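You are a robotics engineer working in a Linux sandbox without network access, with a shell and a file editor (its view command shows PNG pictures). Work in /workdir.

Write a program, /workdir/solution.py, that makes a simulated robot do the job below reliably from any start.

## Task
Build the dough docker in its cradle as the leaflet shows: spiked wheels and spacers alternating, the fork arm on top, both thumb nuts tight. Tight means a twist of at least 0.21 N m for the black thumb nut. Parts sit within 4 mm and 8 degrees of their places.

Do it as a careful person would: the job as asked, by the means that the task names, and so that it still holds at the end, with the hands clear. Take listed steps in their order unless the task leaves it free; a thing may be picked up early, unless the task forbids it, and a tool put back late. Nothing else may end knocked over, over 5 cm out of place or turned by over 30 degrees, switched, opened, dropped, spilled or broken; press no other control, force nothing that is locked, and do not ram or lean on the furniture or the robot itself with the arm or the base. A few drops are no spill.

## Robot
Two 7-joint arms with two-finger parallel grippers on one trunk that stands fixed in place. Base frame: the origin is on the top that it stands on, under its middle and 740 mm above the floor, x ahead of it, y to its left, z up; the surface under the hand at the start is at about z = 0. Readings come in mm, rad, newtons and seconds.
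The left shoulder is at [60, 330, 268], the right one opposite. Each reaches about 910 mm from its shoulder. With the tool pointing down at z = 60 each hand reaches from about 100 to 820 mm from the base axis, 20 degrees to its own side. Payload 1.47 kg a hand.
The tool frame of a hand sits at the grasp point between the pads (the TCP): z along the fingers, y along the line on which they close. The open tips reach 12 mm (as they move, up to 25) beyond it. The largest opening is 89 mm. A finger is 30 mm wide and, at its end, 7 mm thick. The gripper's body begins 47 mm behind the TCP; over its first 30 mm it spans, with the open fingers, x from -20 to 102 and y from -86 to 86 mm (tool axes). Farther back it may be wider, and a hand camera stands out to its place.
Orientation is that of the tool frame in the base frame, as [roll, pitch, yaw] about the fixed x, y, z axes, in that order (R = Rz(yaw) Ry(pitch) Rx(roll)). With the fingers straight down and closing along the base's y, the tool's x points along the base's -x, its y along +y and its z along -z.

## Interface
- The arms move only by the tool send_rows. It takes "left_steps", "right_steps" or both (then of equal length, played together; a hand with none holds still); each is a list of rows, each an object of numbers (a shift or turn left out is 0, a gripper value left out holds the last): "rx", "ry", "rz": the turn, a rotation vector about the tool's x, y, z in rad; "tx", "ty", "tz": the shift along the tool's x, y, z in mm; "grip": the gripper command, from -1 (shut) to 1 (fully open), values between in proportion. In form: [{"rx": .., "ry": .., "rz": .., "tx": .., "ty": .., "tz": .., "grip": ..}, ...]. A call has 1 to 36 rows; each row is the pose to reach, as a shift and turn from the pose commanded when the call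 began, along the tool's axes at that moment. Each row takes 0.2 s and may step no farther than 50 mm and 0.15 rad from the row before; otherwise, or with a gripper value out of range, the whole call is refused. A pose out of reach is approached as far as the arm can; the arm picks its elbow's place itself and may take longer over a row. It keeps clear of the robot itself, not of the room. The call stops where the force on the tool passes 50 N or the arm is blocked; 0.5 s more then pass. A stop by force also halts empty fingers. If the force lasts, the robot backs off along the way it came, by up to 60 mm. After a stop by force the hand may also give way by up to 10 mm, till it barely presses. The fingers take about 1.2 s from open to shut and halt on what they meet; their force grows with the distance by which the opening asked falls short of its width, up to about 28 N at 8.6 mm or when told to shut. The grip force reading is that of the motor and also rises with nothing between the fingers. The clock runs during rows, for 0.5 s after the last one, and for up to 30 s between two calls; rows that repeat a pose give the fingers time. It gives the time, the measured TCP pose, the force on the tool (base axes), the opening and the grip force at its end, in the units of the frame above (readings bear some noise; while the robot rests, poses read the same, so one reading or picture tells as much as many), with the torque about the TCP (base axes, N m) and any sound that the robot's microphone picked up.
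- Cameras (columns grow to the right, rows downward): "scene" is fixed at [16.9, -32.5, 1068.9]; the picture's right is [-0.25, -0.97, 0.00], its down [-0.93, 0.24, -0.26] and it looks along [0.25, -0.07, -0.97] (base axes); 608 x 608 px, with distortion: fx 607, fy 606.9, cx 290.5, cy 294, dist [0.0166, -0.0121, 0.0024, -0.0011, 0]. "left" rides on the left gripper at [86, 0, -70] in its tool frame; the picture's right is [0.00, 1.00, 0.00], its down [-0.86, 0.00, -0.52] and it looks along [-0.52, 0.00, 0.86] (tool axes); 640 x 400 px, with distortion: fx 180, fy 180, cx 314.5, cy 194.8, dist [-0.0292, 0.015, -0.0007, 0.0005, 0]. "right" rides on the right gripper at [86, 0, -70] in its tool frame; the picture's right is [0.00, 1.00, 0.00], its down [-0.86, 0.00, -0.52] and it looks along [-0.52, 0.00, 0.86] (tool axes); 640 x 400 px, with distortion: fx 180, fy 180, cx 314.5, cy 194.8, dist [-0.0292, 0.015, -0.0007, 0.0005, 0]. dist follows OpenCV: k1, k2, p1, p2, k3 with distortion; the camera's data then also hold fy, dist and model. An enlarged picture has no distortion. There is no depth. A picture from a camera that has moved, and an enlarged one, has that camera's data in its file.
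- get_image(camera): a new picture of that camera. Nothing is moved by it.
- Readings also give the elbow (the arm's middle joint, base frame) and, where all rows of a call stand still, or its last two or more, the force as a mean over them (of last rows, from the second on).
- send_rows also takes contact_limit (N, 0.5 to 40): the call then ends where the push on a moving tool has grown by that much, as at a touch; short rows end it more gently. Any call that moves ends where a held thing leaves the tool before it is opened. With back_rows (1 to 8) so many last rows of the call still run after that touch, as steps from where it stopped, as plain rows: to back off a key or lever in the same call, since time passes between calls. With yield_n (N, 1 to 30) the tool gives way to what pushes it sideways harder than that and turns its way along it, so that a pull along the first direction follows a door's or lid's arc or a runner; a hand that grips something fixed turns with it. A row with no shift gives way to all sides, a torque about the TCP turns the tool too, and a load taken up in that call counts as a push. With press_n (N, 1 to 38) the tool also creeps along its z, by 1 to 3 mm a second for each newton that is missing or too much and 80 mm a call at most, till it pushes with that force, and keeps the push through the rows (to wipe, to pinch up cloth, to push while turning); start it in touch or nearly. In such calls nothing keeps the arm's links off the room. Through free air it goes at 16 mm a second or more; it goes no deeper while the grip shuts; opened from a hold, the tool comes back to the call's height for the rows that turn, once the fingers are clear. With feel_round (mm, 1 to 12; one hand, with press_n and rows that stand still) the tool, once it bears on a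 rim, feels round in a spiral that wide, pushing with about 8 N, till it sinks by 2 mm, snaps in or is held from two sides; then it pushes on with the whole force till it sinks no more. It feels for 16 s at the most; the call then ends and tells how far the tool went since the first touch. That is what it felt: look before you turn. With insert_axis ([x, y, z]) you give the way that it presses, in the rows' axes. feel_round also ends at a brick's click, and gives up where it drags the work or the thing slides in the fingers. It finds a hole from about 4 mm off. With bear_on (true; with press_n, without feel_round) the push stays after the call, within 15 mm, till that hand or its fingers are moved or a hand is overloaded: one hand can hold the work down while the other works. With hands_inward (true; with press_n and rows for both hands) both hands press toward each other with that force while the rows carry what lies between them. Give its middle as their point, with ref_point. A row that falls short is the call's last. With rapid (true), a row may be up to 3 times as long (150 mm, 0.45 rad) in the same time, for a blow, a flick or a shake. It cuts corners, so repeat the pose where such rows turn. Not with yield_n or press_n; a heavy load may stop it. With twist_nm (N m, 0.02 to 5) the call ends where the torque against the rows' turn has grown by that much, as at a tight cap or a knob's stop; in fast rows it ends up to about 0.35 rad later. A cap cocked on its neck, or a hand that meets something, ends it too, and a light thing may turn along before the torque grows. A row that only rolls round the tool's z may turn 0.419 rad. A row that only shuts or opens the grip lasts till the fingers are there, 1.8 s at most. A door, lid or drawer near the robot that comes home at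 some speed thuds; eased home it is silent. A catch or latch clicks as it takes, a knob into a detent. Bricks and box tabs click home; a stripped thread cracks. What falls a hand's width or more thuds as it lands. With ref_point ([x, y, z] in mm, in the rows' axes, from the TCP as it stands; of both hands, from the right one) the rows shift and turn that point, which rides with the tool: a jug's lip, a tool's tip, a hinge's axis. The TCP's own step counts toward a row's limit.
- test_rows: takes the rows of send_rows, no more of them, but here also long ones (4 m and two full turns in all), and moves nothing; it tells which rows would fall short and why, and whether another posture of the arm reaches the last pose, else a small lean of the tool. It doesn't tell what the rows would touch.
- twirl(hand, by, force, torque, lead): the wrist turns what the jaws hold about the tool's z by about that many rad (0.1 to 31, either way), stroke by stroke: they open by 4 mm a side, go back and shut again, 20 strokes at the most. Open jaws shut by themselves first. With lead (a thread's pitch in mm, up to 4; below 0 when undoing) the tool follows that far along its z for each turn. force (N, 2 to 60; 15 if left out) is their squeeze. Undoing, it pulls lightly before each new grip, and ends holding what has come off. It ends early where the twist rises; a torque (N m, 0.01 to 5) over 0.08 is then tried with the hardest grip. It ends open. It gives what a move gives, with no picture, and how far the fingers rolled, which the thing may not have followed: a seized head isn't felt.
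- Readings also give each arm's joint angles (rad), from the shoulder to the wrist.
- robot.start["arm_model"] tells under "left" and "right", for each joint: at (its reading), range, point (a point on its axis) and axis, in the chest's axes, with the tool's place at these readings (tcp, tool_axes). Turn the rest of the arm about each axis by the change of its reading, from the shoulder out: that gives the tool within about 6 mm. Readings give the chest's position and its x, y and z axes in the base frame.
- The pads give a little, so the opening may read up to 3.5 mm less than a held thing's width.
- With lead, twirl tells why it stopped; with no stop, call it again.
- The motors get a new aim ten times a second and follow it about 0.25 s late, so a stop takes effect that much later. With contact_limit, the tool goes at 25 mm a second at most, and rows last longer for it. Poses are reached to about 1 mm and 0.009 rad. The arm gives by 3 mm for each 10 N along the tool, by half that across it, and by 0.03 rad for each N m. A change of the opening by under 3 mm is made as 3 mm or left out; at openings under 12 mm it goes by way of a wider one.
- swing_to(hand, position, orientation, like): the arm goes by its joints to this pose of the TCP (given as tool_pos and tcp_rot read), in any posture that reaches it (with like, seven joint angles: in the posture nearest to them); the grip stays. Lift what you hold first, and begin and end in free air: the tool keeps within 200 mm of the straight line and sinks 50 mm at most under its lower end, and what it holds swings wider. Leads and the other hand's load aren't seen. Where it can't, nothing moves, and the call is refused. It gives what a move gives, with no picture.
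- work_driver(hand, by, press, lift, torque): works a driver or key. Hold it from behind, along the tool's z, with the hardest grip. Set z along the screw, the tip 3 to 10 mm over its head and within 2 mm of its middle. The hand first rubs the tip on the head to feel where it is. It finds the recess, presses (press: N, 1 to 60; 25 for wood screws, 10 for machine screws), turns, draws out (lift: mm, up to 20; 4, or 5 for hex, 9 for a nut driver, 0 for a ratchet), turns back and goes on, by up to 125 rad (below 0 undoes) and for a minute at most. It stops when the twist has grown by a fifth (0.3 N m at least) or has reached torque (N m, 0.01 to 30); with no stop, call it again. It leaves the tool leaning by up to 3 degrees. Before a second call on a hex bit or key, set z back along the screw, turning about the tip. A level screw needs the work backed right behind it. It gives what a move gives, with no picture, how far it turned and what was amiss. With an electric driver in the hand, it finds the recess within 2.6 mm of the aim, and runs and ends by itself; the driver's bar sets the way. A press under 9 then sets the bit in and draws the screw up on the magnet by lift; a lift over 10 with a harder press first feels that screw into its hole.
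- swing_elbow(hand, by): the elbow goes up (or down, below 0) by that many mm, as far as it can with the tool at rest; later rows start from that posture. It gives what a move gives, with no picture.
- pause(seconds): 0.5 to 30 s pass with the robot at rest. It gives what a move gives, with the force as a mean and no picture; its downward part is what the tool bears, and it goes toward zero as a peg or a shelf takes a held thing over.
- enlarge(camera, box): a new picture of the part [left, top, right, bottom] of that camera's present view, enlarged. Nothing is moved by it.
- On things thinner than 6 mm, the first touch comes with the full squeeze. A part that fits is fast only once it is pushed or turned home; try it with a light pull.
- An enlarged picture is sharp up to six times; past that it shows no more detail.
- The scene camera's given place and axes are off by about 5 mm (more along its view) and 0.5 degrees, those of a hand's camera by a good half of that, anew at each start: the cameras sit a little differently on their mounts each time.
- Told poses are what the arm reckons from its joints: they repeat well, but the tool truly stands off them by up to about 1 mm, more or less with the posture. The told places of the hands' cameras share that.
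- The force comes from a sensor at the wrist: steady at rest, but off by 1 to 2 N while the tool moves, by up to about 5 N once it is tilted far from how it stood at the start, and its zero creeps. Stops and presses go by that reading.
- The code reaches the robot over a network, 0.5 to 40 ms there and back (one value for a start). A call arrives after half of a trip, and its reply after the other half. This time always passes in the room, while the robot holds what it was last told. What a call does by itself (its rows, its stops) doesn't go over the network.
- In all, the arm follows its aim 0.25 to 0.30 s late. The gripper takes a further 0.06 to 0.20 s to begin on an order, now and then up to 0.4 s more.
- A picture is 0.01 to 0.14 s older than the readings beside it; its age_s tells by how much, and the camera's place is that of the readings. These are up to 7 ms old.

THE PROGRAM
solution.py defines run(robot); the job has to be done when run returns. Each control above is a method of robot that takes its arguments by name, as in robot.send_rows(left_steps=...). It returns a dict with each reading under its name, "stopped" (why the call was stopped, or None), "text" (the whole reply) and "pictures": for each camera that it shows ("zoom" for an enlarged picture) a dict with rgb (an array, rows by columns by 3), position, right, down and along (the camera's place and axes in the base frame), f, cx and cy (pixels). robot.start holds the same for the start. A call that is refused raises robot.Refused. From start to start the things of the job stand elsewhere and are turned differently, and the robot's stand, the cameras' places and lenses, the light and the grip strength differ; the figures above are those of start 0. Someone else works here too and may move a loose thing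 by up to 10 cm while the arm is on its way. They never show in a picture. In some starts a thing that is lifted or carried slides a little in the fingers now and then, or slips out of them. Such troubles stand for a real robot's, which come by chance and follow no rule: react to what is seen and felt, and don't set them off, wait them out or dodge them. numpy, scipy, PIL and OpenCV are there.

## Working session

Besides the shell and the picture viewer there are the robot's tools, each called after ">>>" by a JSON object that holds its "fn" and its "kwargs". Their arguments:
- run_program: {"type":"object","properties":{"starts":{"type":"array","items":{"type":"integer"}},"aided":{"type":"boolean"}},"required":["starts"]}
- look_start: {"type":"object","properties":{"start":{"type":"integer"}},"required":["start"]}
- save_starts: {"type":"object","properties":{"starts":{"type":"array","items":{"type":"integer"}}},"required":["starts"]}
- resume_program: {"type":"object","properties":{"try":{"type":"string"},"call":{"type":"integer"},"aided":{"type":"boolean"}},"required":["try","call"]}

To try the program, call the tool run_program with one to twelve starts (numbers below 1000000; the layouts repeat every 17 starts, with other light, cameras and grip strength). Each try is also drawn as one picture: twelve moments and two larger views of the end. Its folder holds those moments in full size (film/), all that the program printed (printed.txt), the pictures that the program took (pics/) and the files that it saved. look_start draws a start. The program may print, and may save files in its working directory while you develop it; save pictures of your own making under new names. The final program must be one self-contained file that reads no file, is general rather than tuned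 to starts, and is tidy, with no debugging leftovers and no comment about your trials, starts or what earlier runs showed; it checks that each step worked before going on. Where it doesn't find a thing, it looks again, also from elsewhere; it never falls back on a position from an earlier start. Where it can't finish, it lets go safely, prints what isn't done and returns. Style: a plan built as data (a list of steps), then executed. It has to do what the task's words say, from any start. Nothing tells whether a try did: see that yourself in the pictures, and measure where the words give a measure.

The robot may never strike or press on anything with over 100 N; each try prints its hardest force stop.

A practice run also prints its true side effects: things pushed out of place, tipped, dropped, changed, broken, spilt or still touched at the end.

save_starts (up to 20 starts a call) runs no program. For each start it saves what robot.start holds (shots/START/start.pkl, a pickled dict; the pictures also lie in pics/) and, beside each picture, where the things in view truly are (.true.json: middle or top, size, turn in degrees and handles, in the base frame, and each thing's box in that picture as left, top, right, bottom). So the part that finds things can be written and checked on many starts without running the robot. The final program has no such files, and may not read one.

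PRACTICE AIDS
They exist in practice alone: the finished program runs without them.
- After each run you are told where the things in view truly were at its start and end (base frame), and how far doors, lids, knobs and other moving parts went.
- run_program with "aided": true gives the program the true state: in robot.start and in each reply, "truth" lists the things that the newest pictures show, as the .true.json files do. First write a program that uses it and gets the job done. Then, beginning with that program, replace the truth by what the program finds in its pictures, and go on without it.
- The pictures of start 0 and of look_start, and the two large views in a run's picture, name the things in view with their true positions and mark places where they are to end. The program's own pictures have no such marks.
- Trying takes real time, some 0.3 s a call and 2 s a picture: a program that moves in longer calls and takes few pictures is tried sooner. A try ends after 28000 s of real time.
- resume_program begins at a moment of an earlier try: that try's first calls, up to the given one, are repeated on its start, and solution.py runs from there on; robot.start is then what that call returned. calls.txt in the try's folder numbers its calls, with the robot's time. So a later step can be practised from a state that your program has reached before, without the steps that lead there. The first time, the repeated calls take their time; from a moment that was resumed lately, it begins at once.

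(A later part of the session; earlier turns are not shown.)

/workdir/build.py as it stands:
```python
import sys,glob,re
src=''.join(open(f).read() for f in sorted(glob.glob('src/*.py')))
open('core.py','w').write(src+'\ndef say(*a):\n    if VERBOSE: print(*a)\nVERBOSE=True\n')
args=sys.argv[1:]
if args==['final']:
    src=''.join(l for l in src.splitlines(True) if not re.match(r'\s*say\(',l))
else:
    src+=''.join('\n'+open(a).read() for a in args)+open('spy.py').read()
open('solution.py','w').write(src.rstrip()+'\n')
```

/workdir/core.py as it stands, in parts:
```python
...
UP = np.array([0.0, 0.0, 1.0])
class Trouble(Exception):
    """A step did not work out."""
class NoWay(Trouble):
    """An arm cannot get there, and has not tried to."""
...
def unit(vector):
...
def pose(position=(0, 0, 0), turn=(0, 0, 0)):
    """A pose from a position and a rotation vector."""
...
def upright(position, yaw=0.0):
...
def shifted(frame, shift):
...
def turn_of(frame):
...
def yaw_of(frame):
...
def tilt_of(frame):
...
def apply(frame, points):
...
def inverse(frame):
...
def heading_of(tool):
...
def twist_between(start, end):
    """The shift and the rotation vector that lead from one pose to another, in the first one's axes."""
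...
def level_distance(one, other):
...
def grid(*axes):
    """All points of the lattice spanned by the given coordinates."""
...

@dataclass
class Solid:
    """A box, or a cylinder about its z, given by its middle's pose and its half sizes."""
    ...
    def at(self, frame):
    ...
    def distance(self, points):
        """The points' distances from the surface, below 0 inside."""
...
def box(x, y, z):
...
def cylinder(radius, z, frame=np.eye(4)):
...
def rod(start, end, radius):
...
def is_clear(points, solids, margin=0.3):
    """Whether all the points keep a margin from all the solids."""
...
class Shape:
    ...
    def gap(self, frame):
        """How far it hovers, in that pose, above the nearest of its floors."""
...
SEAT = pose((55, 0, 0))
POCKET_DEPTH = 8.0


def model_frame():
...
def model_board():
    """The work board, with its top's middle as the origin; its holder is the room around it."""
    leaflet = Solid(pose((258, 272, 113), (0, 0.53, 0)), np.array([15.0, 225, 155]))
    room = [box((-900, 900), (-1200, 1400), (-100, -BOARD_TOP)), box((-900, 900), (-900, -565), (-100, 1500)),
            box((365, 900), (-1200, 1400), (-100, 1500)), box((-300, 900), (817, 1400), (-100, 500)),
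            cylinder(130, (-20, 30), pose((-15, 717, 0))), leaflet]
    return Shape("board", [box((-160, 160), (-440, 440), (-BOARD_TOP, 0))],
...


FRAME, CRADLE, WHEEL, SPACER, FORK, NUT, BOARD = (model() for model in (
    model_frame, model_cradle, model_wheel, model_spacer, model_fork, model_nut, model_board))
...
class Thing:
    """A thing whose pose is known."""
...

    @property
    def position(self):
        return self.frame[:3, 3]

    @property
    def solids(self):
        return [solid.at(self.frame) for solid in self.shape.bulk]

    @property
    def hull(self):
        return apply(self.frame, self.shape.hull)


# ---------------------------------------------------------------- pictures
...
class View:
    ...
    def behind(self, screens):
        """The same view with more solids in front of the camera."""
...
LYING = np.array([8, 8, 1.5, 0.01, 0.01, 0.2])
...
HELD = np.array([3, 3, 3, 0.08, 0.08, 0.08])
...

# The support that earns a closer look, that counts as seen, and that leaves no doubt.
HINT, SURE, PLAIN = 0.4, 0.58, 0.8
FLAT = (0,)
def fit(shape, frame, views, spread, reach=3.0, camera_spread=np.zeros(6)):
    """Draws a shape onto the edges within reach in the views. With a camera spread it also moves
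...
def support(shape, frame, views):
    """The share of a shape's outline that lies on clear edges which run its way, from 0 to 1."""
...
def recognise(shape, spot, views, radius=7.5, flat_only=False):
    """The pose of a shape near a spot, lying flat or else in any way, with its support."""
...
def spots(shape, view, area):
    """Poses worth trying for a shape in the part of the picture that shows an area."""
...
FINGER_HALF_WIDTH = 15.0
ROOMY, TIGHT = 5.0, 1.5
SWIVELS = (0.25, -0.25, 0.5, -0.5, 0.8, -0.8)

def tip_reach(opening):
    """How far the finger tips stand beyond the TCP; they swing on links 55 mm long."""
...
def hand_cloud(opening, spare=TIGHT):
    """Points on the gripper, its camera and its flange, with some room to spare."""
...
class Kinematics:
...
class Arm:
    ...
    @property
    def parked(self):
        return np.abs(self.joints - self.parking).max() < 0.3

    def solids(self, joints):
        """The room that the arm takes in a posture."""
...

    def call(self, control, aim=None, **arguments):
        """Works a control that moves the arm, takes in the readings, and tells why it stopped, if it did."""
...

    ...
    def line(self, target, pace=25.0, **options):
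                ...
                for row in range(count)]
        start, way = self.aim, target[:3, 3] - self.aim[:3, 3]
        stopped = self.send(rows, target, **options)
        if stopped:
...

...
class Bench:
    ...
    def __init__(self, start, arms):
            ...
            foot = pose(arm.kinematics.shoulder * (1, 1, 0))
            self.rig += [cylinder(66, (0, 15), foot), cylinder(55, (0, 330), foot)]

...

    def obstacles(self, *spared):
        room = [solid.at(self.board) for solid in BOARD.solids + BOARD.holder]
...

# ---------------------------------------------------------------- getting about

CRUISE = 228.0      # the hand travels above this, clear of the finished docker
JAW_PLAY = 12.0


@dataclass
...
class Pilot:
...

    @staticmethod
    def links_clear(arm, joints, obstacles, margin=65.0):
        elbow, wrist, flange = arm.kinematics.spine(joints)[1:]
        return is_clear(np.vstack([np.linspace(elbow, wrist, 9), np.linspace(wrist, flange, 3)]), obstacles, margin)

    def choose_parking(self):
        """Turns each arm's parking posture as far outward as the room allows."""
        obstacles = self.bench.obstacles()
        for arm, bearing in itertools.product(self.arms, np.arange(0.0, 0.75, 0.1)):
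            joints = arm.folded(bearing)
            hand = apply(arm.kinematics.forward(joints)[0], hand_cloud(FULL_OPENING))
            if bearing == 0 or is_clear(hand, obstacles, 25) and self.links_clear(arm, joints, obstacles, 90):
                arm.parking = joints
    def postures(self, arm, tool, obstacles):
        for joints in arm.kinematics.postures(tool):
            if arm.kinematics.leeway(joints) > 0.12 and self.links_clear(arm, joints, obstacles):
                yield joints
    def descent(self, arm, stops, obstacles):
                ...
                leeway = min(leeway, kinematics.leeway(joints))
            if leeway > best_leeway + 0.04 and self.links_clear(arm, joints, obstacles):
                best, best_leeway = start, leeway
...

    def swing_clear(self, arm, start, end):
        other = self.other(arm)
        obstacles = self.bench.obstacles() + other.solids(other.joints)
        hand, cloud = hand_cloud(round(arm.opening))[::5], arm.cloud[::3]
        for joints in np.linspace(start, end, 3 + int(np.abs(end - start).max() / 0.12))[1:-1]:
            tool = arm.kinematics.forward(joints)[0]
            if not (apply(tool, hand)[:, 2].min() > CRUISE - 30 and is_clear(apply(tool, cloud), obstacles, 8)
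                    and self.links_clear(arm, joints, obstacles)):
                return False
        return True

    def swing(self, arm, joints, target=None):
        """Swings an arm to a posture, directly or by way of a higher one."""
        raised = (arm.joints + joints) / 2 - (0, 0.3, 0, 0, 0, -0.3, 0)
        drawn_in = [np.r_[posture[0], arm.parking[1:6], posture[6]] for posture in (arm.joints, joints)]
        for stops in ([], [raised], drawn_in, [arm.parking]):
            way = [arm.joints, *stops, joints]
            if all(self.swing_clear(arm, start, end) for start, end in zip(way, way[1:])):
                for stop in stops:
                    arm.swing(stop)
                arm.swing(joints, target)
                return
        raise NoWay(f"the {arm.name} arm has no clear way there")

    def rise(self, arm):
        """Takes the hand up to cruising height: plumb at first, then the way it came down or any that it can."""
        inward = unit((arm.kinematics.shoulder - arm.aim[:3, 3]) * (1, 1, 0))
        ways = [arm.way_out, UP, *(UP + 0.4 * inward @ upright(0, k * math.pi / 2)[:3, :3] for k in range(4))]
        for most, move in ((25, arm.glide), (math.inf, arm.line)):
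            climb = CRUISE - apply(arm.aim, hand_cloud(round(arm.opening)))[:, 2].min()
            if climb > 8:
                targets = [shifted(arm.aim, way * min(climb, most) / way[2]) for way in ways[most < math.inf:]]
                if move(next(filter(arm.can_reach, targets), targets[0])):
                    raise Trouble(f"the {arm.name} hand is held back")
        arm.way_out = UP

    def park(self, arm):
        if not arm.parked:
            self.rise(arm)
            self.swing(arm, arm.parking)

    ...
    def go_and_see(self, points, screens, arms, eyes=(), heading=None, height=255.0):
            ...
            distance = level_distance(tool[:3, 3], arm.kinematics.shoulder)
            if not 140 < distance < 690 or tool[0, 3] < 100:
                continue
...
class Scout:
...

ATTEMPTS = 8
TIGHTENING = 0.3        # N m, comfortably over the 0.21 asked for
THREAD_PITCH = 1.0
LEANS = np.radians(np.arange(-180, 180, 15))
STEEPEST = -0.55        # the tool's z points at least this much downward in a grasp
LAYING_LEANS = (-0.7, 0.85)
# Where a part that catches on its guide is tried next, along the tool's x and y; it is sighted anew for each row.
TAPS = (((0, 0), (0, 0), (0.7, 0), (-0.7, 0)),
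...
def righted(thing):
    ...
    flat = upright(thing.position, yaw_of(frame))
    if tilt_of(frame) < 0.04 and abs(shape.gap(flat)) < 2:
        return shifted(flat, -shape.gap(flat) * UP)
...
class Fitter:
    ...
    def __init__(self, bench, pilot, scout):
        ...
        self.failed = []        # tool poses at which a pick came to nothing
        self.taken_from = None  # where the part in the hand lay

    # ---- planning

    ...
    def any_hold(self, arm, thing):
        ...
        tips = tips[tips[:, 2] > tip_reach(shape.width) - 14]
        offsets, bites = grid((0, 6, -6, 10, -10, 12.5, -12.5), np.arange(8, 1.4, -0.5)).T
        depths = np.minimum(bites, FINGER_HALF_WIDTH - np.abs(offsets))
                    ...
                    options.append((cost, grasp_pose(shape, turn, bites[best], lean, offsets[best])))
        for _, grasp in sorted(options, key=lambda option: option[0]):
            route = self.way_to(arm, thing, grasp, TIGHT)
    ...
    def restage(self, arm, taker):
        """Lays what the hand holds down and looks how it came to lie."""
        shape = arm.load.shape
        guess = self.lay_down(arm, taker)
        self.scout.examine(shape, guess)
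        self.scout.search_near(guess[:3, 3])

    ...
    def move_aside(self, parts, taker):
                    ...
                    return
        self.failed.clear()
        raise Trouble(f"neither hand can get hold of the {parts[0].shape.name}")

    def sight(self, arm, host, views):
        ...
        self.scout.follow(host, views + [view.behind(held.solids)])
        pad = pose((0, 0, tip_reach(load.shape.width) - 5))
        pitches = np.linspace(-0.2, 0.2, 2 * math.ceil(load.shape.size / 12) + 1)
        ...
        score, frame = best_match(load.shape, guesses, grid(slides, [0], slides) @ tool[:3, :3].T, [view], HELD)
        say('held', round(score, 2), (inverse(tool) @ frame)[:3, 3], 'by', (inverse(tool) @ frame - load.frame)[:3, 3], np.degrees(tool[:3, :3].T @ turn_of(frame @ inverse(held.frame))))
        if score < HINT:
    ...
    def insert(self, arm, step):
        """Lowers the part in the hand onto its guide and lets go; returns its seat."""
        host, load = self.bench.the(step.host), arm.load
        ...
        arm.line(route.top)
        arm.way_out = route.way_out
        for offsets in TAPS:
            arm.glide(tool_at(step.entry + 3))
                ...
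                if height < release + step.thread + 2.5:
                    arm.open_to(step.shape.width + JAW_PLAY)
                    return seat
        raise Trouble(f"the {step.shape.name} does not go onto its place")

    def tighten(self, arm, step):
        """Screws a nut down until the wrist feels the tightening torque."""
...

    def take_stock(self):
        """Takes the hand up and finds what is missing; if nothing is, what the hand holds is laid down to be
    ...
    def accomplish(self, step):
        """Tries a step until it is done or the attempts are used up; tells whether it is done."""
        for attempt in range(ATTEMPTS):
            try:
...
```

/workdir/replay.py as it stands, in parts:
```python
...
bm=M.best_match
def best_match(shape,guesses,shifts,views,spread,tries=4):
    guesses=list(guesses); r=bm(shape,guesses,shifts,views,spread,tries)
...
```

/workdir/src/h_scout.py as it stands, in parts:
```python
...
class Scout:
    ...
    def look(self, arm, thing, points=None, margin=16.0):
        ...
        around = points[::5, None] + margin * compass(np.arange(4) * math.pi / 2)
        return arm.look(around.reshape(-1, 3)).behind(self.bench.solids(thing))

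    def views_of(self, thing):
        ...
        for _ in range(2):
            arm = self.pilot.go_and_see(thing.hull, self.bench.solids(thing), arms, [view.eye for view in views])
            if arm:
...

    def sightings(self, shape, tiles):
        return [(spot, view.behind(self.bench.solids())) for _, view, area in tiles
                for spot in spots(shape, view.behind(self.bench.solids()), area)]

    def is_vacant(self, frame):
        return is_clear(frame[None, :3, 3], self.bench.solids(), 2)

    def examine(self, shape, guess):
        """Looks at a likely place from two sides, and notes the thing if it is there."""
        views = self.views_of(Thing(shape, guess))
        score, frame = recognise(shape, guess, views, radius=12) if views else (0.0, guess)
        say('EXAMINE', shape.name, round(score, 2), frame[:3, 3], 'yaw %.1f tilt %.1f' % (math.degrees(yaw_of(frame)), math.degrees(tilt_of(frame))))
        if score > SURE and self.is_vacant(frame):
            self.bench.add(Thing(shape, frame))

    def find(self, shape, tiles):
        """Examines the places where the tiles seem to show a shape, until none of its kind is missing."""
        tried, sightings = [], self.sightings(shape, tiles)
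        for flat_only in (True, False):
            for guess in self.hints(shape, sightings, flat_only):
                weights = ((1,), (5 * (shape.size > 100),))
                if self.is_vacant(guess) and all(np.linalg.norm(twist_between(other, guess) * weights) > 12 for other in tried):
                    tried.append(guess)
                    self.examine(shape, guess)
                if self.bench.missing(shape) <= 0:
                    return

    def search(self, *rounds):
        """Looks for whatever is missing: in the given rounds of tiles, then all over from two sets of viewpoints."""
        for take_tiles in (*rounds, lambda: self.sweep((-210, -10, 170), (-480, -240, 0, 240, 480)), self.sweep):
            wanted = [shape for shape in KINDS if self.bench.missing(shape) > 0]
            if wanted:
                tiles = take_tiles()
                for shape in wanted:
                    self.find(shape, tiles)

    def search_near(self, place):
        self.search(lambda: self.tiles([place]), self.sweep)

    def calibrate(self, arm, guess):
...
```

View /workdir/runs/022_start23/film.png

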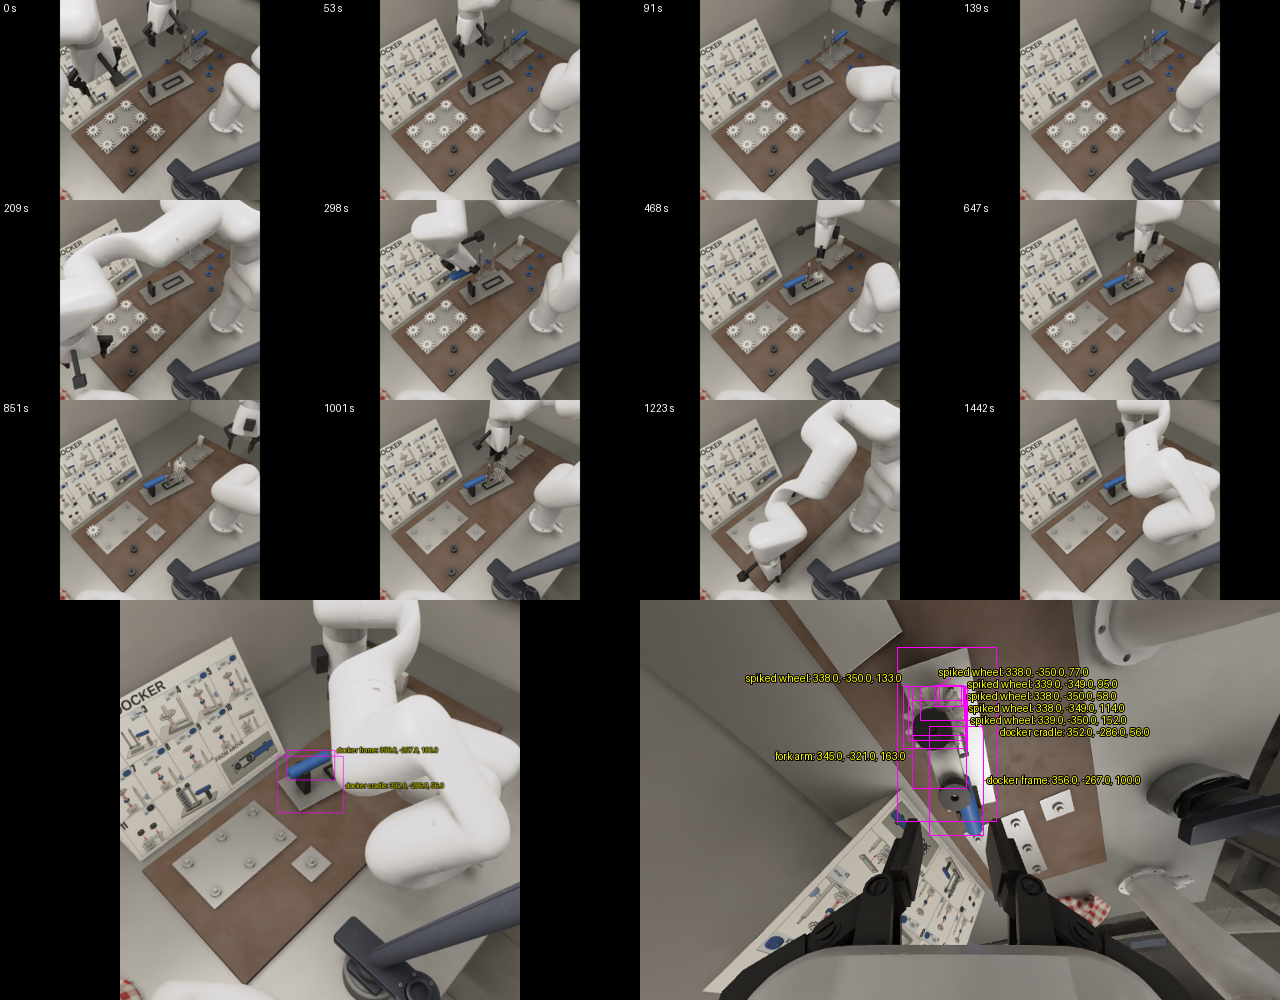

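```bash
cd /workdir && cp -r src src_v3 && cat ed.py && cat > /tmp/e.py <<'EOF'
from ed import *
# ---- keep-out
block('f','    def solids(self, joints):','    def call(self','''    def housing(self, joints):
        """The room that the robot keeps free round the shoulder's motor, which stands out to the inner side."""
        _, points, axes = self.kinematics.forward(joints)
        side = axes[1] * np.sign(axes[0, 2])
        upper_arm = axes[2] * np.sign(axes[2] @ (points[3] - points[1]))
        return [rod(points[1], points[1] + 146 * side, KEEP_OUT),
                rod(points[1] + 75 * side, points[1] + 75 * side + 150 * upper_arm, KEEP_OUT)]

    def solids(self, joints):
        """The room that the robot keeps free round the arm in a posture."""
        spine, tool = self.kinematics.spine(joints), self.kinematics.forward(joints)[0]
        return [*(rod(start, end, KEEP_OUT) for start, end in zip(spine, spine[1:])), *self.housing(joints),
                box((-85, 128), (-108, 108), (-200, 45)).at(tool)]

''')
sub('f','SWIVELS = (','KEEP_OUT = 72.0     # the radius of a link, with the distance that the robot keeps from it\nSWIVELS = (')
sub('f','''        start, way = self.aim, target[:3, 3] - self.aim[:3, 3]
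''','''        if level_distance(np.abs(target[:3, 3]), np.abs(self.kinematics.shoulder)) < 270:
            verdict = self.robot.test_rows(**{f"{self.name}_steps": rows})["text"]
            if "short" in verdict:
                raise NoWay(verdict)
        start, way = self.aim, target[:3, 3] - self.aim[:3, 3]
''')
sub('g','self.rig += [cylinder(66, (0, 15), foot), cylinder(55, (0, 330), foot)]','self.rig += [cylinder(84.5, (0, 105), foot), cylinder(KEEP_OUT, (0, 340), foot)]')
block('g','    def obstacles(self, *spared):','# ---------------------------------------------------------------- getting about','''    @property
    def room(self):
        return [solid.at(self.board) for solid in BOARD.solids + BOARD.holder]

    def screens(self, *spared):
        """What may stand between a camera and a thing."""
        return [LEAFLET.at(self.board)] + self.solids(*spared)

    def obstacles(self, *spared):
        return self.room + self.holders + self.solids(*spared)


''')
sub('g','''    @property
    def room(self):
        return [solid.at(self.board) for solid in BOARD.solids + BOARD.holder]

''','')
sub('g','return self.room + self.holders + self.solids(*spared)','return [solid.at(self.board) for solid in BOARD.solids + BOARD.holder] + self.holders + self.solids(*spared)')
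sub('c','''    leaflet = Solid(pose((258, 272, 113), (0, 0.53, 0)), np.array([15.0, 225, 155]))
''','')
sub('c','pose((-15, 717, 0))), leaflet]','pose((-15, 717, 0))), LEAFLET]')
sub('c','POCKET_DEPTH = 8.0\n','POCKET_DEPTH = 8.0\nLEAFLET = Solid(pose((258, 272, 113), (0, 0.53, 0)), np.array([15.0, 225, 155]))    # from the board\'s middle\n')
block('g','    @staticmethod\n    def links_clear','    def choose_parking','''    @staticmethod
    def elbow_room(arm, joints, obstacles):
        """How far the middle lines of the forearm and the wrist keep from the obstacles."""
        elbow, wrist, flange = arm.kinematics.spine(joints)[1:]
        points = np.vstack([np.linspace(elbow, wrist, 9), np.linspace(wrist, flange, 3)])
        return min(solid.distance(points).min() for solid in obstacles)

    def is_roomy(self, arm, joints, obstacles):
        hand = apply(arm.kinematics.forward(joints)[0], arm.cloud[::5])
        return self.elbow_room(arm, joints, obstacles) > ELBOW_ROOM and is_clear(hand, arm.housing(joints))

''')
sub('g','self.links_clear(arm, joints, obstacles, 90)','self.elbow_room(arm, joints, obstacles) > 90')
sub('g','> 0.12 and self.links_clear(arm, joints, obstacles)','> 0.12 and self.is_roomy(arm, joints, obstacles)')
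sub('g','+ 0.04 and self.links_clear(arm, joints, obstacles)','+ 0.04 and self.is_roomy(arm, joints, obstacles)')
sub('g','JAW_PLAY = 12.0\n','JAW_PLAY = 12.0\nELBOW_ROOM = 65.0\n')
block('g','    def swing_clear','    def park','''    def swing_clear(self, arm, start, end):
        other = self.other(arm)
        obstacles = self.bench.obstacles() + other.solids(other.joints)
        hand, cloud = hand_cloud(round(arm.opening))[::5], arm.cloud[::3]
        least = min(ELBOW_ROOM, self.elbow_room(arm, start, obstacles)) - 3
        for joints in np.linspace(start, end, 3 + int(np.abs(end - start).max() / 0.12))[1:-1]:
            tool = arm.kinematics.forward(joints)[0]
            if not (apply(tool, hand)[:, 2].min() > CRUISE - 30 and is_clear(apply(tool, cloud), obstacles, 4)
                    and self.elbow_room(arm, joints, obstacles) > least):
                return False
        return True

    def swing(self, arm, joints, target=None):
        """Swings an arm to a posture, directly or by way of higher ones."""
        def raised(posture):
            return posture - (0, 0.3, 0, 0, 0, -0.3, 0)

        ends = arm.joints, joints
        drawn_in = [np.r_[posture[0], arm.parking[1:6], posture[6]] for posture in ends]
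        for stops in ([], [raised(np.mean(ends, axis=0))], [*map(raised, ends)], drawn_in, [arm.parking]):
            way = [arm.joints, *stops, joints]
            if all(self.swing_clear(arm, start, end) for start, end in zip(way, way[1:])):
                with contextlib.suppress(NoWay):
                    for stop in stops:
                        arm.swing(stop)
                    arm.swing(joints, target)
                    return
        raise NoWay(f"the {arm.name} arm has no clear way there")

    def rise(self, arm):
        """Takes the hand up to cruising height: plumb at first, then the way it came down or any that it can."""
        outward = unit((arm.aim[:3, 3] - arm.kinematics.shoulder) * (1, 1, 0))
        ways = [UP, *(UP + 0.4 * outward @ upright(0, k * math.pi / 2)[:3, :3] for k in (2, 0, 1, 3))]
        for most, move, ways in ((25, arm.glide, ways), (math.inf, arm.line, [arm.way_out, *ways])):
            climb = CRUISE - apply(arm.aim, hand_cloud(round(arm.opening)))[:, 2].min()
            for way in ways if climb > 8 else ():
                with contextlib.suppress(NoWay):
                    if move(shifted(arm.aim, way * min(climb, most) / way[2])):
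                        raise Trouble(f"the {arm.name} hand is held back")
                    break
            else:
                if climb > 8:
                    raise NoWay(f"the {arm.name} hand has no way up")
        arm.way_out = UP

''')
block('g','    def rise(self','    def park','''    def climb(self, arm, ways, most, move):
        """Moves the hand toward cruising height by the first of the ways that the arm can follow."""
        height = CRUISE - apply(arm.aim, hand_cloud(round(arm.opening)))[:, 2].min()
        if height < 8:
            return
        for way in ways:
            with contextlib.suppress(NoWay):
                if move(shifted(arm.aim, way * min(height, most) / way[2])):
                    raise Trouble(f"the {arm.name} hand is held back")
                return
        raise NoWay(f"the {arm.name} hand has no way up")

    def rise(self, arm):
        """Takes the hand up to cruising height: plumb at first, then the way it came down."""
        inward = unit((arm.kinematics.shoulder - arm.aim[:3, 3]) * (1, 1, 0))
        ways = [UP, *(UP + 0.4 * inward @ upright(0, k * math.pi / 2)[:3, :3] for k in (0, 2, 1, 3))]
        self.climb(arm, ways, 25.0, arm.glide)
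        self.climb(arm, [arm.way_out, *ways], math.inf, arm.line)
        arm.way_out = UP

''')
sub('g','if not 140 < distance < 690','if not 165 < distance < 690')
# ---- scout
sub('h','.behind(self.bench.solids(thing))','.behind(self.bench.screens(thing))')
sub('h','go_and_see(thing.hull, self.bench.solids(thing), arms','go_and_see(thing.hull, self.bench.screens(thing), arms')
block('h','    def sightings','    def is_vacant','''    def sightings(self, shape, tiles):
        views = [(view.behind(self.bench.screens()), area) for _, view, area in tiles]
        return [(spot, view) for view, area in views for spot in spots(shape, view, area)]

''')
block('h','    def examine','    def search(self','''    def examine(self, shape, guess):
        """Looks at a likely place from two sides; returns the support and the pose that the shape has there."""
        views = self.views_of(Thing(shape, guess))
        score, frame = recognise(shape, guess, views, radius=12) if views else (0.0, guess)
        say('EXAMINE', shape.name, round(score, 2), frame[:3, 3], 'yaw %.1f tilt %.1f' % (math.degrees(yaw_of(frame)), math.degrees(tilt_of(frame))))
        return score, frame

    def note(self, shape, score, frame):
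        if score > SURE and self.is_vacant(frame) and self.bench.missing(shape) > 0:
            self.bench.add(Thing(shape, frame))

    def find(self, shape, tiles):
        """Examines the places where the tiles seem to show a shape, until none of its kind is missing.
        A doubtful find counts only if no better one turns up."""
        tried, doubtful, sightings = [], [], self.sightings(shape, tiles)
        weights = ((1,), (5 * (shape.size > 100),))
        for flat_only in (True, False):
            for guess in self.hints(shape, sightings, flat_only):
                is_new = all(np.linalg.norm(twist_between(other, guess) * weights) > 12 for other in tried)
                if is_new and self.is_vacant(guess):
                    tried.append(guess)
                    score, frame = self.examine(shape, guess)
                    if score > CLEAR or score > SURE and tilt_of(frame) < 0.05 and abs(shape.gap(frame)) < 4:
                        self.note(shape, score, frame)
                    else:
                        doubtful.append((score, frame))
                if self.bench.missing(shape) <= 0:
                    return
        for score, frame in sorted(doubtful, key=lambda entry: -entry[0]):
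            self.note(shape, score, frame)

''')
sub('e','''# The support that earns a closer look, that counts as seen, and that leaves no doubt.
HINT, SURE, PLAIN = 0.4, 0.58, 0.8''','''# The support that earns a closer look, that counts as seen, as clearly seen, and that leaves no doubt.
HINT, SURE, CLEAR, PLAIN = 0.4, 0.58, 0.72, 0.8''')
sub('i','        self.scout.examine(shape, guess)\n','        self.scout.note(shape, *self.scout.examine(shape, guess))\n')
# ---- fitter
sub('i','ATTEMPTS = 8','ATTEMPTS = 12')
sub('i','abs(shape.gap(flat)) < 2:','abs(shape.gap(flat)) < 3:')
block('i','# Where a part that catches','@dataclass','''# Where a part is tried on its guide, along the tool's x and y; it is sighted anew for each row.
# The camera looks along x, so that is the less certain way.
TAPS = (((-0.4, 0), (-0.4, 0), (0.5, 0), (-1.3, 0)),
        ((0, 0), (-0.4, 0.8), (-0.4, -0.8), (1.3, 0), (-2.1, 0)),
        ((-0.4, 0), (0.7, 0.9), (-1.3, -0.9), (0.7, -0.9), (-1.3, 0.9), (2.2, 0), (-3.0, 0), (0, 1.7), (0, -1.7)))


''')
block('i','        offsets, bites = grid(','        for _, grasp in sorted(options','''        offsets, bites = grid((0, 4, -4, 6, -6, 8, -8, 10, -10, 12.5, -12.5), np.arange(8, -0.6, -0.5)).T
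        points = tips + np.column_stack([-offsets, 0 * bites, bites])[:, None]
        line = np.linspace(-4, 4, 9)[:, None]       # where the pads can meet the part, along its z
        for turn, lean in itertools.product(shape.turns, LEANS):
            tool = thing.frame @ grasp_pose(shape, turn, 0.0, lean)
            if tool[2, 2] < STEEPEST and abs(tool[2, 1]) < 0.5:
                free = np.all([solid.distance(apply(tool, points)).min(1) > 0.35 for solid in near], axis=0)
                depths = free * np.clip(np.minimum(bites + line * math.cos(lean), FINGER_HALF_WIDTH - np.abs(
                    offsets - line * math.sin(lean))), 0, 8).mean(0)
                best = depths.argmax()
                left_over = abs(lean - np.clip(lean, *LAYING_LEANS))
                if depths[best] > 1:
                    cost = (10 * left_over + abs(lean) + 3 * abs(tool[2, 1]) + 3 / depths[best]
                            + 0.2 * self.awkwardness(arm, tool))
                    options.append((cost, grasp_pose(shape, turn, bites[best], lean, offsets[best])))
''')
sub('i','''        self.failed.clear()
        raise Trouble(f"neither''','''        self.failed.clear()
        self.bench.things = [thing for thing in self.bench.things if thing not in parts]
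        raise Trouble(f"neither''')
block('i','        pad = pose((0, 0, tip_reach','        say(\'held\'','''        score, frame = settle_on(load.shape, held.frame, view)
        if score < CLEAR:
            pad = pose((0, 0, tip_reach(load.shape.width) - 5))
            pitches = np.linspace(-0.3, 0.3, 2 * math.ceil(load.shape.size / 8) + 1)
            guesses = [tool @ pad @ pose(turn=(0, pitch, 0)) @ inverse(pad) @ load.frame for pitch in pitches]
            slides = grid(np.arange(-9, 9.1, 1.5), [0], np.arange(-9, 9.1, 1.5)) @ tool[:3, :3].T
            slid = settle_on(load.shape, best_match(load.shape, guesses, slides, [view], HELD, 8)[1], view)
            if slid[0] > score + 0.04:
                score, frame = slid
''')
sub('e','''def best_match(''','''def settle_on(shape, guess, view):
    """The support and the pose of a held shape that is about where it is guessed to be."""
    frame = fit(shape, guess, [view], HELD, reach=2.0)[0]
    return support(shape, frame, [view]), frame


def best_match(''')
EOF
python3 /tmp/e.py && python3 build.py && grep -n "solids()" src/h_scout.py
```

```text
def sub(f,a,b,c=1):
    f=f if '/' in f else __import__('glob').glob(f'src/{f}_*.py')[0]
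    s=open(f).read(); assert a in s,(f,a); open(f,'w').write(s.replace(a,b,c))
def block(f,a,b,new):
    import glob
    f=glob.glob(f'src/{f}_*.py')[0]; s=open(f).read(); i=s.index(a); j=s.index(b,i) if b else len(s); open(f,'w').write(s[:i]+new+s[j:])
35:            arm = self.pilot.go_and_see(area, self.bench.solids(), self.bench.arms, height=290.0)
61:        return is_clear(frame[None, :3, 3], self.bench.solids(), 2)
```

```bash
cd /workdir && cat > /tmp/e.py <<'EOF'
from ed import *
sub('i','offsets - line * math.sin(lean)','offsets + line * math.sin(lean)')
sub('h','go_and_see(area, self.bench.solids(), self.bench.arms','go_and_see(area, self.bench.screens(), self.bench.arms')
sub('f','''    @property
    def opening(self):''','''    @property
    def roll(self):
        """How far the last joint is turned from its middle, about the tool's z."""
        tool, _, axes = self.kinematics.forward(self.joints)
        return self.joints[6] * np.sign(axes[6] @ tool[:3, 2])

    @property
    def opening(self):''')
sub('i','THREAD_PITCH = 1.0\n','THREAD_PITCH = 1.0\nSTROKE = 2.5            # how far the wrist turns a nut in one go\n')
sub('i','''        self.taken_from = None  # where the part in the hand lay
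''','''        self.taken_from = None  # where the part in the hand lay
        self.offered = None     # the arm that has held this step's part over its guide, and the seat
''')
sub('i','''        shape = arm.load.shape
        guess = self.lay_down(arm, taker)
''','''        shape, self.offered = arm.load.shape, None
        guess = self.lay_down(arm, taker)
''')
sub('i','''onto its guide and lets go; returns its seat."""''','''onto its guide and lets go."""''')
sub('i','''        arm.way_out = route.way_out
        for offsets in TAPS:''','''        arm.way_out, self.offered = route.way_out, (arm, seat)
        for offsets in TAPS:''')
sub('i','''                    arm.open_to(step.shape.width + JAW_PLAY)
                    return seat
''','''                    arm.open_to(step.shape.width + JAW_PLAY)
                    return
''')
block('i','    def tighten(self','    def take_stock','''    def return_to(self, arm, step):
        """Brings the open hand back over a nut that sits on its stud."""
        host = self.bench.the(step.host)
        nut = Thing(step.shape, step.at(host, step.seat, step.thread))
        hold = self.square_hold(arm, step.shape.styles[0], nut, TIGHT)
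        if hold is None:
            raise NoWay(f"the {arm.name} hand cannot get back to the nut")
        self.pilot.travel(arm, hold[1].joints, hold[1].top)
        arm.open_to(step.shape.width + JAW_PLAY)
        self.scout.follow(host, [self.scout.look(arm, host)])

    def tighten(self, arm, step):
        """Screws a nut down until the wrist feels the tightening torque. The hand is wound back first,
        so that its strokes keep to the middle of the wrist's range and leave the elbow at rest."""
        host, height = self.bench.the(step.host), step.thread
        for _ in range(8):
            turn, back = heading_of(inverse(host.frame) @ arm.tool), arm.roll + STROKE / 2
            for share in (0.5, 1.0) if abs(back) > 1.5 else (1.0,):
                grasp = grasp_pose(step.shape, turn + share * back, *step.shape.styles[0])
                arm.glide(step.at(host, step.seat, height + 4) @ grasp)
            self.settle(arm, step.at(host, step.seat, height) @ grasp)
            stopped = arm.call("twirl", hand=arm.name, by=6 * STROKE, force=15, torque=TIGHTENING, lead=THREAD_PITCH)
            if stopped and "torque" in stopped:
                return
            if stopped:
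                raise Trouble(f"turning the nut was stopped: {stopped}")
            height = max(height - THREAD_PITCH * arm.readings["fingers rolled"] / (2 * math.pi), 0.0)
        raise Trouble("the nut turns without getting tight")

    def check(self, arm, step, seat):
        """Sees that the part sits on its seat, and books it as built."""
        bench, shape, host = self.bench, step.shape, self.bench.the(step.host)
        self.pilot.rise(arm)
        for take_views in (lambda: [self.scout.look(arm, host, Thing(shape, host.frame @ seat).hull, 25.0)],
                           lambda: self.scout.views_of(host)):
            views = take_views()
            guesses = [host.frame @ seat @ upright(0, turn) for turn in (0, -0.17, 0.17)]
            shifts = np.arange(-3, step.entry, 1.5)[:, None] * host.frame[:3, 2]
            score, frame = best_match(shape, guesses, shifts, [view.behind(host.solids) for view in views], LYING)
            error = inverse(host.frame @ seat) @ frame
            say('CHECK', step.words, round(score, 2), error[:3, 3], np.degrees(turn_of(error)))
            if score > HINT and math.hypot(*error[:2, 3]) < 3 and -5 < error[2, 3] < 3 and tilt_of(error) < 0.1:
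                if shape is FRAME:
                    bench.things.remove(host)
                    bench.things.append(Thing(FRAME, frame))
                    bench.built.append(Thing(CRADLE, inverse(frame) @ host.frame))
                else:
                    bench.built.append(Thing(shape, seat))
                return
        if score > SURE and shape in (FRAME, FORK):     # these can be taken off again
            bench.things.append(Thing(shape, frame))
        raise Trouble(f"the {shape.name} is not on its seat")

    def perform(self, step):
        """Fits a part, unless one has left the hand over the guide and lies nowhere else, and checks it."""
        holder = next((arm for arm in self.bench.arms if arm.load), None)
        if holder or not self.offered or self.bench.missing(step.shape) <= 0:
            self.offered = None
            self.insert(holder or self.fetch(step), step)
        elif step.thread:
            self.return_to(self.offered[0], step)
        arm, seat = self.offered
        if step.thread:
            self.tighten(arm, step)
        self.check(arm, step, seat)

''')
sub('i','''        for attempt in range(ATTEMPTS):''','''        self.offered, self.failed = None, []
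        for attempt in range(ATTEMPTS):''')
EOF
python3 /tmp/e.py && python3 build.py && export OMP_NUM_THREADS=1 OPENBLAS_NUM_THREADS=1 && (python3 t12.py 0 1 2 3 4 5 6 7 8 > o1.txt & python3 t12.py 9 10 11 12 13 14 15 16 > o2.txt; wait); cat o1.txt o2.txt | grep -v "^[0-9]" | sed -e 's/lr:R | //g' -e 's/r:R | //g' | cut -c1-260
```

```text
    lr:rA-15[10.   0.  22.4] | lr:rA-15[10.   0.  22.4] | lr:rA-15[10.   0.  22.4] | lr:NOHOLD | lr:rA-15[10.  -0.  22.4] | lr | lr 169s
    r:rA-30[12.5 -0.  22.9] | r:rA-15[10.   0.  22.4] | r | r 43s
    lr:L | lr:rA-30[12.5 -0.  22.9] | lr:rA-15[10.   0.  22.4] | lr:L | lr:rA-15[10.  -0.  22.4] | lr | lr 92s
    lr:rA-15[10.   0.  22.4] | lr:rA-15[10.   0.  22.4] | lr | lr 63s
    lr:rA-15[10.  -0.  22.4] | lr:rA-30[12.5  0.  22.9] | lr:rA-15[10.   0.  22.4] | lr | lr 81s
    lr:rA-30[12.5  0.  22.9] | lr | lr 18s
    r:rA-15[10.   0.  22.4] | r:rA-30[12.5  0.  22.9] | r | r 59s
    lr:rA-15[10.  -0.  22.4] | lr | lr 26s
    lr:rA-30[12.5 -0.  22.9] | lr | lr 18s
    lr:L | lr:rA-15[10.  -0.  22.4] | lr:NOHOLD | lr:rA-30[12.5  0.  22.9] | lr:rA-15[10.   0.  22.4] | lr | lr 121s
    lr:L | lr:rA-15[10.  -0.  22.4] | lr:rA-30[ 6.  -0.  17.9] | lr | lr 30s
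    lr:L | lr:rA-30[12.5  0.  22.9] | lr:rA-30[12.5 -0.  22.9] | lr:rA-15[10.   0.  22.4] | lr | lr 56sTraceback (most recent call last):
  File "/workdir/t12.py", line 34, in <module>
    got=parts[0]; a,h=next(((a,h) for a in bench.arms for h in [f.any_hold(a,got)] if h),(None,None)); s+=':'+(a.name[0]+'A%.0f%s'%(math.degrees(math.asin(h[1].goal[2,0])),inverse(h[0])[:3,3].round(1))+('' if f.way_down(a,Thing(sh,inverse(h[0])),takers[0][0]) else 'NOLAY') if h else 'NOHOLD')
                                                                                                                                                                                                                 ~~~~~~~~~~^^^^^^^^^^^^^^^^^^^^^^^^^^^^^^^^^^^^^^^^
  File "/workdir/core.py", line 1478, in way_down
    return self.pilot.route(arm, self.taken_from @ inverse(load.frame), load, TIGHT)
                                 ~~~~~~~~~~~~~~~~^~~~~~~~~~~~~~~~~~~~~
ValueError: matmul: Input operand 0 does not have enough dimensions (has 0, gufunc core with signature (n?,k),(k,m?)->(n?,m?) requires 1)
```

```bash
cd /workdir && wc -l src/*.py && cat t12.py
```

```text
  111 src/a_base.py
  100 src/b_shapes.py
  146 src/c_parts.py
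  140 src/d_view.py
  193 src/e_fit.py
  257 src/f_arm.py
  223 src/g_pilot.py
  170 src/h_scout.py
  397 src/i_fitter.py
   29 src/j_plan.py
 1766 total
# offline planning check with true poses
from d2 import *
import sys,time
class R:
    Refused=KeyError
    def __init__(s,st): s.start=st
names={'docker cradle':CRADLE,'docker frame':FRAME,'spiked wheel':WHEEL,'spacer':SPACER,'fork arm':FORK}
def world(i):
    st=start(i); r=R(st); rd=dict(st)
    bench=Bench(st,[Arm(r,rd,n) for n in ('right','left')]); pilot=Pilot(bench); f=Fitter(bench,pilot,None)
    bench.board=upright(F(i)*(1,1,0)+(-115,293,14)); pilot.choose_parking()
    for t in truth(i):
        sh=names.get(t['name']) or (NUT if 'nut' in t['name'] else None)
        if sh is None: continue
        P=upright(t['centre'],math.radians(t.get('yaw') or 0))
        if sh is CRADLE: P=P@pose((-34.8,0,-32.5))
        if sh is FRAME: P=P@pose((0,0,-77.3))
        if t.get('tilt',0)>5: P=pose(t['centre'],(0,-math.radians(t['tilt']),0))
        bench.add(Thing(sh,P))
    return bench,pilot,f
if __name__=='__main__':
  for i in map(int,sys.argv[1:]) if sys.argv[1:] else range(17):
    t0=time.time(); bench,pilot,f=world(i); plan=make_plan(); out=[]
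    print(i,'park',[round(a.parking[0],1) for a in bench.arms],'cradle',bench.the(CRADLE).position.round(),round(math.degrees(yaw_of(bench.the(CRADLE).frame))),{s.name:bench.missing(s) for s in KINDS if bench.missing(s)})
    for step in plan:
        sh=step.shape
        takers=[(a,st) for st in sh.styles for a in bench.arms if f.way_in(a,step,Thing(sh,inverse(grasp_pose(sh,0,*st))))]
        parts=bench.all_of(sh); s=''.join(sorted({a.name[0] for a,_ in takers})) or 'NONE'
        got=None
        for spare,part,(arm,st) in itertools.product((ROOMY,TIGHT),parts,takers):
            part.frame=righted(part)
            if f.square_hold(arm,st,part,spare): got=part; s+=':'+arm.name[0].upper()+('' if spare==ROOMY else 't')+(str(st) if st!=sh.styles[0] else ''); break
        if not got and parts:
            got=parts[0]; a,h=next(((a,h) for a in bench.arms for h in [f.any_hold(a,got)] if h),(None,None)); s+=':'+(a.name[0]+'A%.0f%s'%(math.degrees(math.asin(h[1].goal[2,0])),inverse(h[0])[:3,3].round(1))+('' if f.way_down(a,Thing(sh,inverse(h[0])),takers[0][0]) else 'NOLAY') if h else 'NOHOLD')
        if got: bench.things.remove(got)
        if sh is FRAME:
            c=bench.the(CRADLE); bench.things.remove(c); bench.things.append(Thing(FRAME,c.frame@SEAT)); bench.built.append(Thing(CRADLE,inverse(SEAT)))
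        else: bench.built.append(Thing(sh,step.seat))
        out.append(s)
    print('   ',' | '.join(out),'%.0fs'%(time.time()-t0),flush=True)
```

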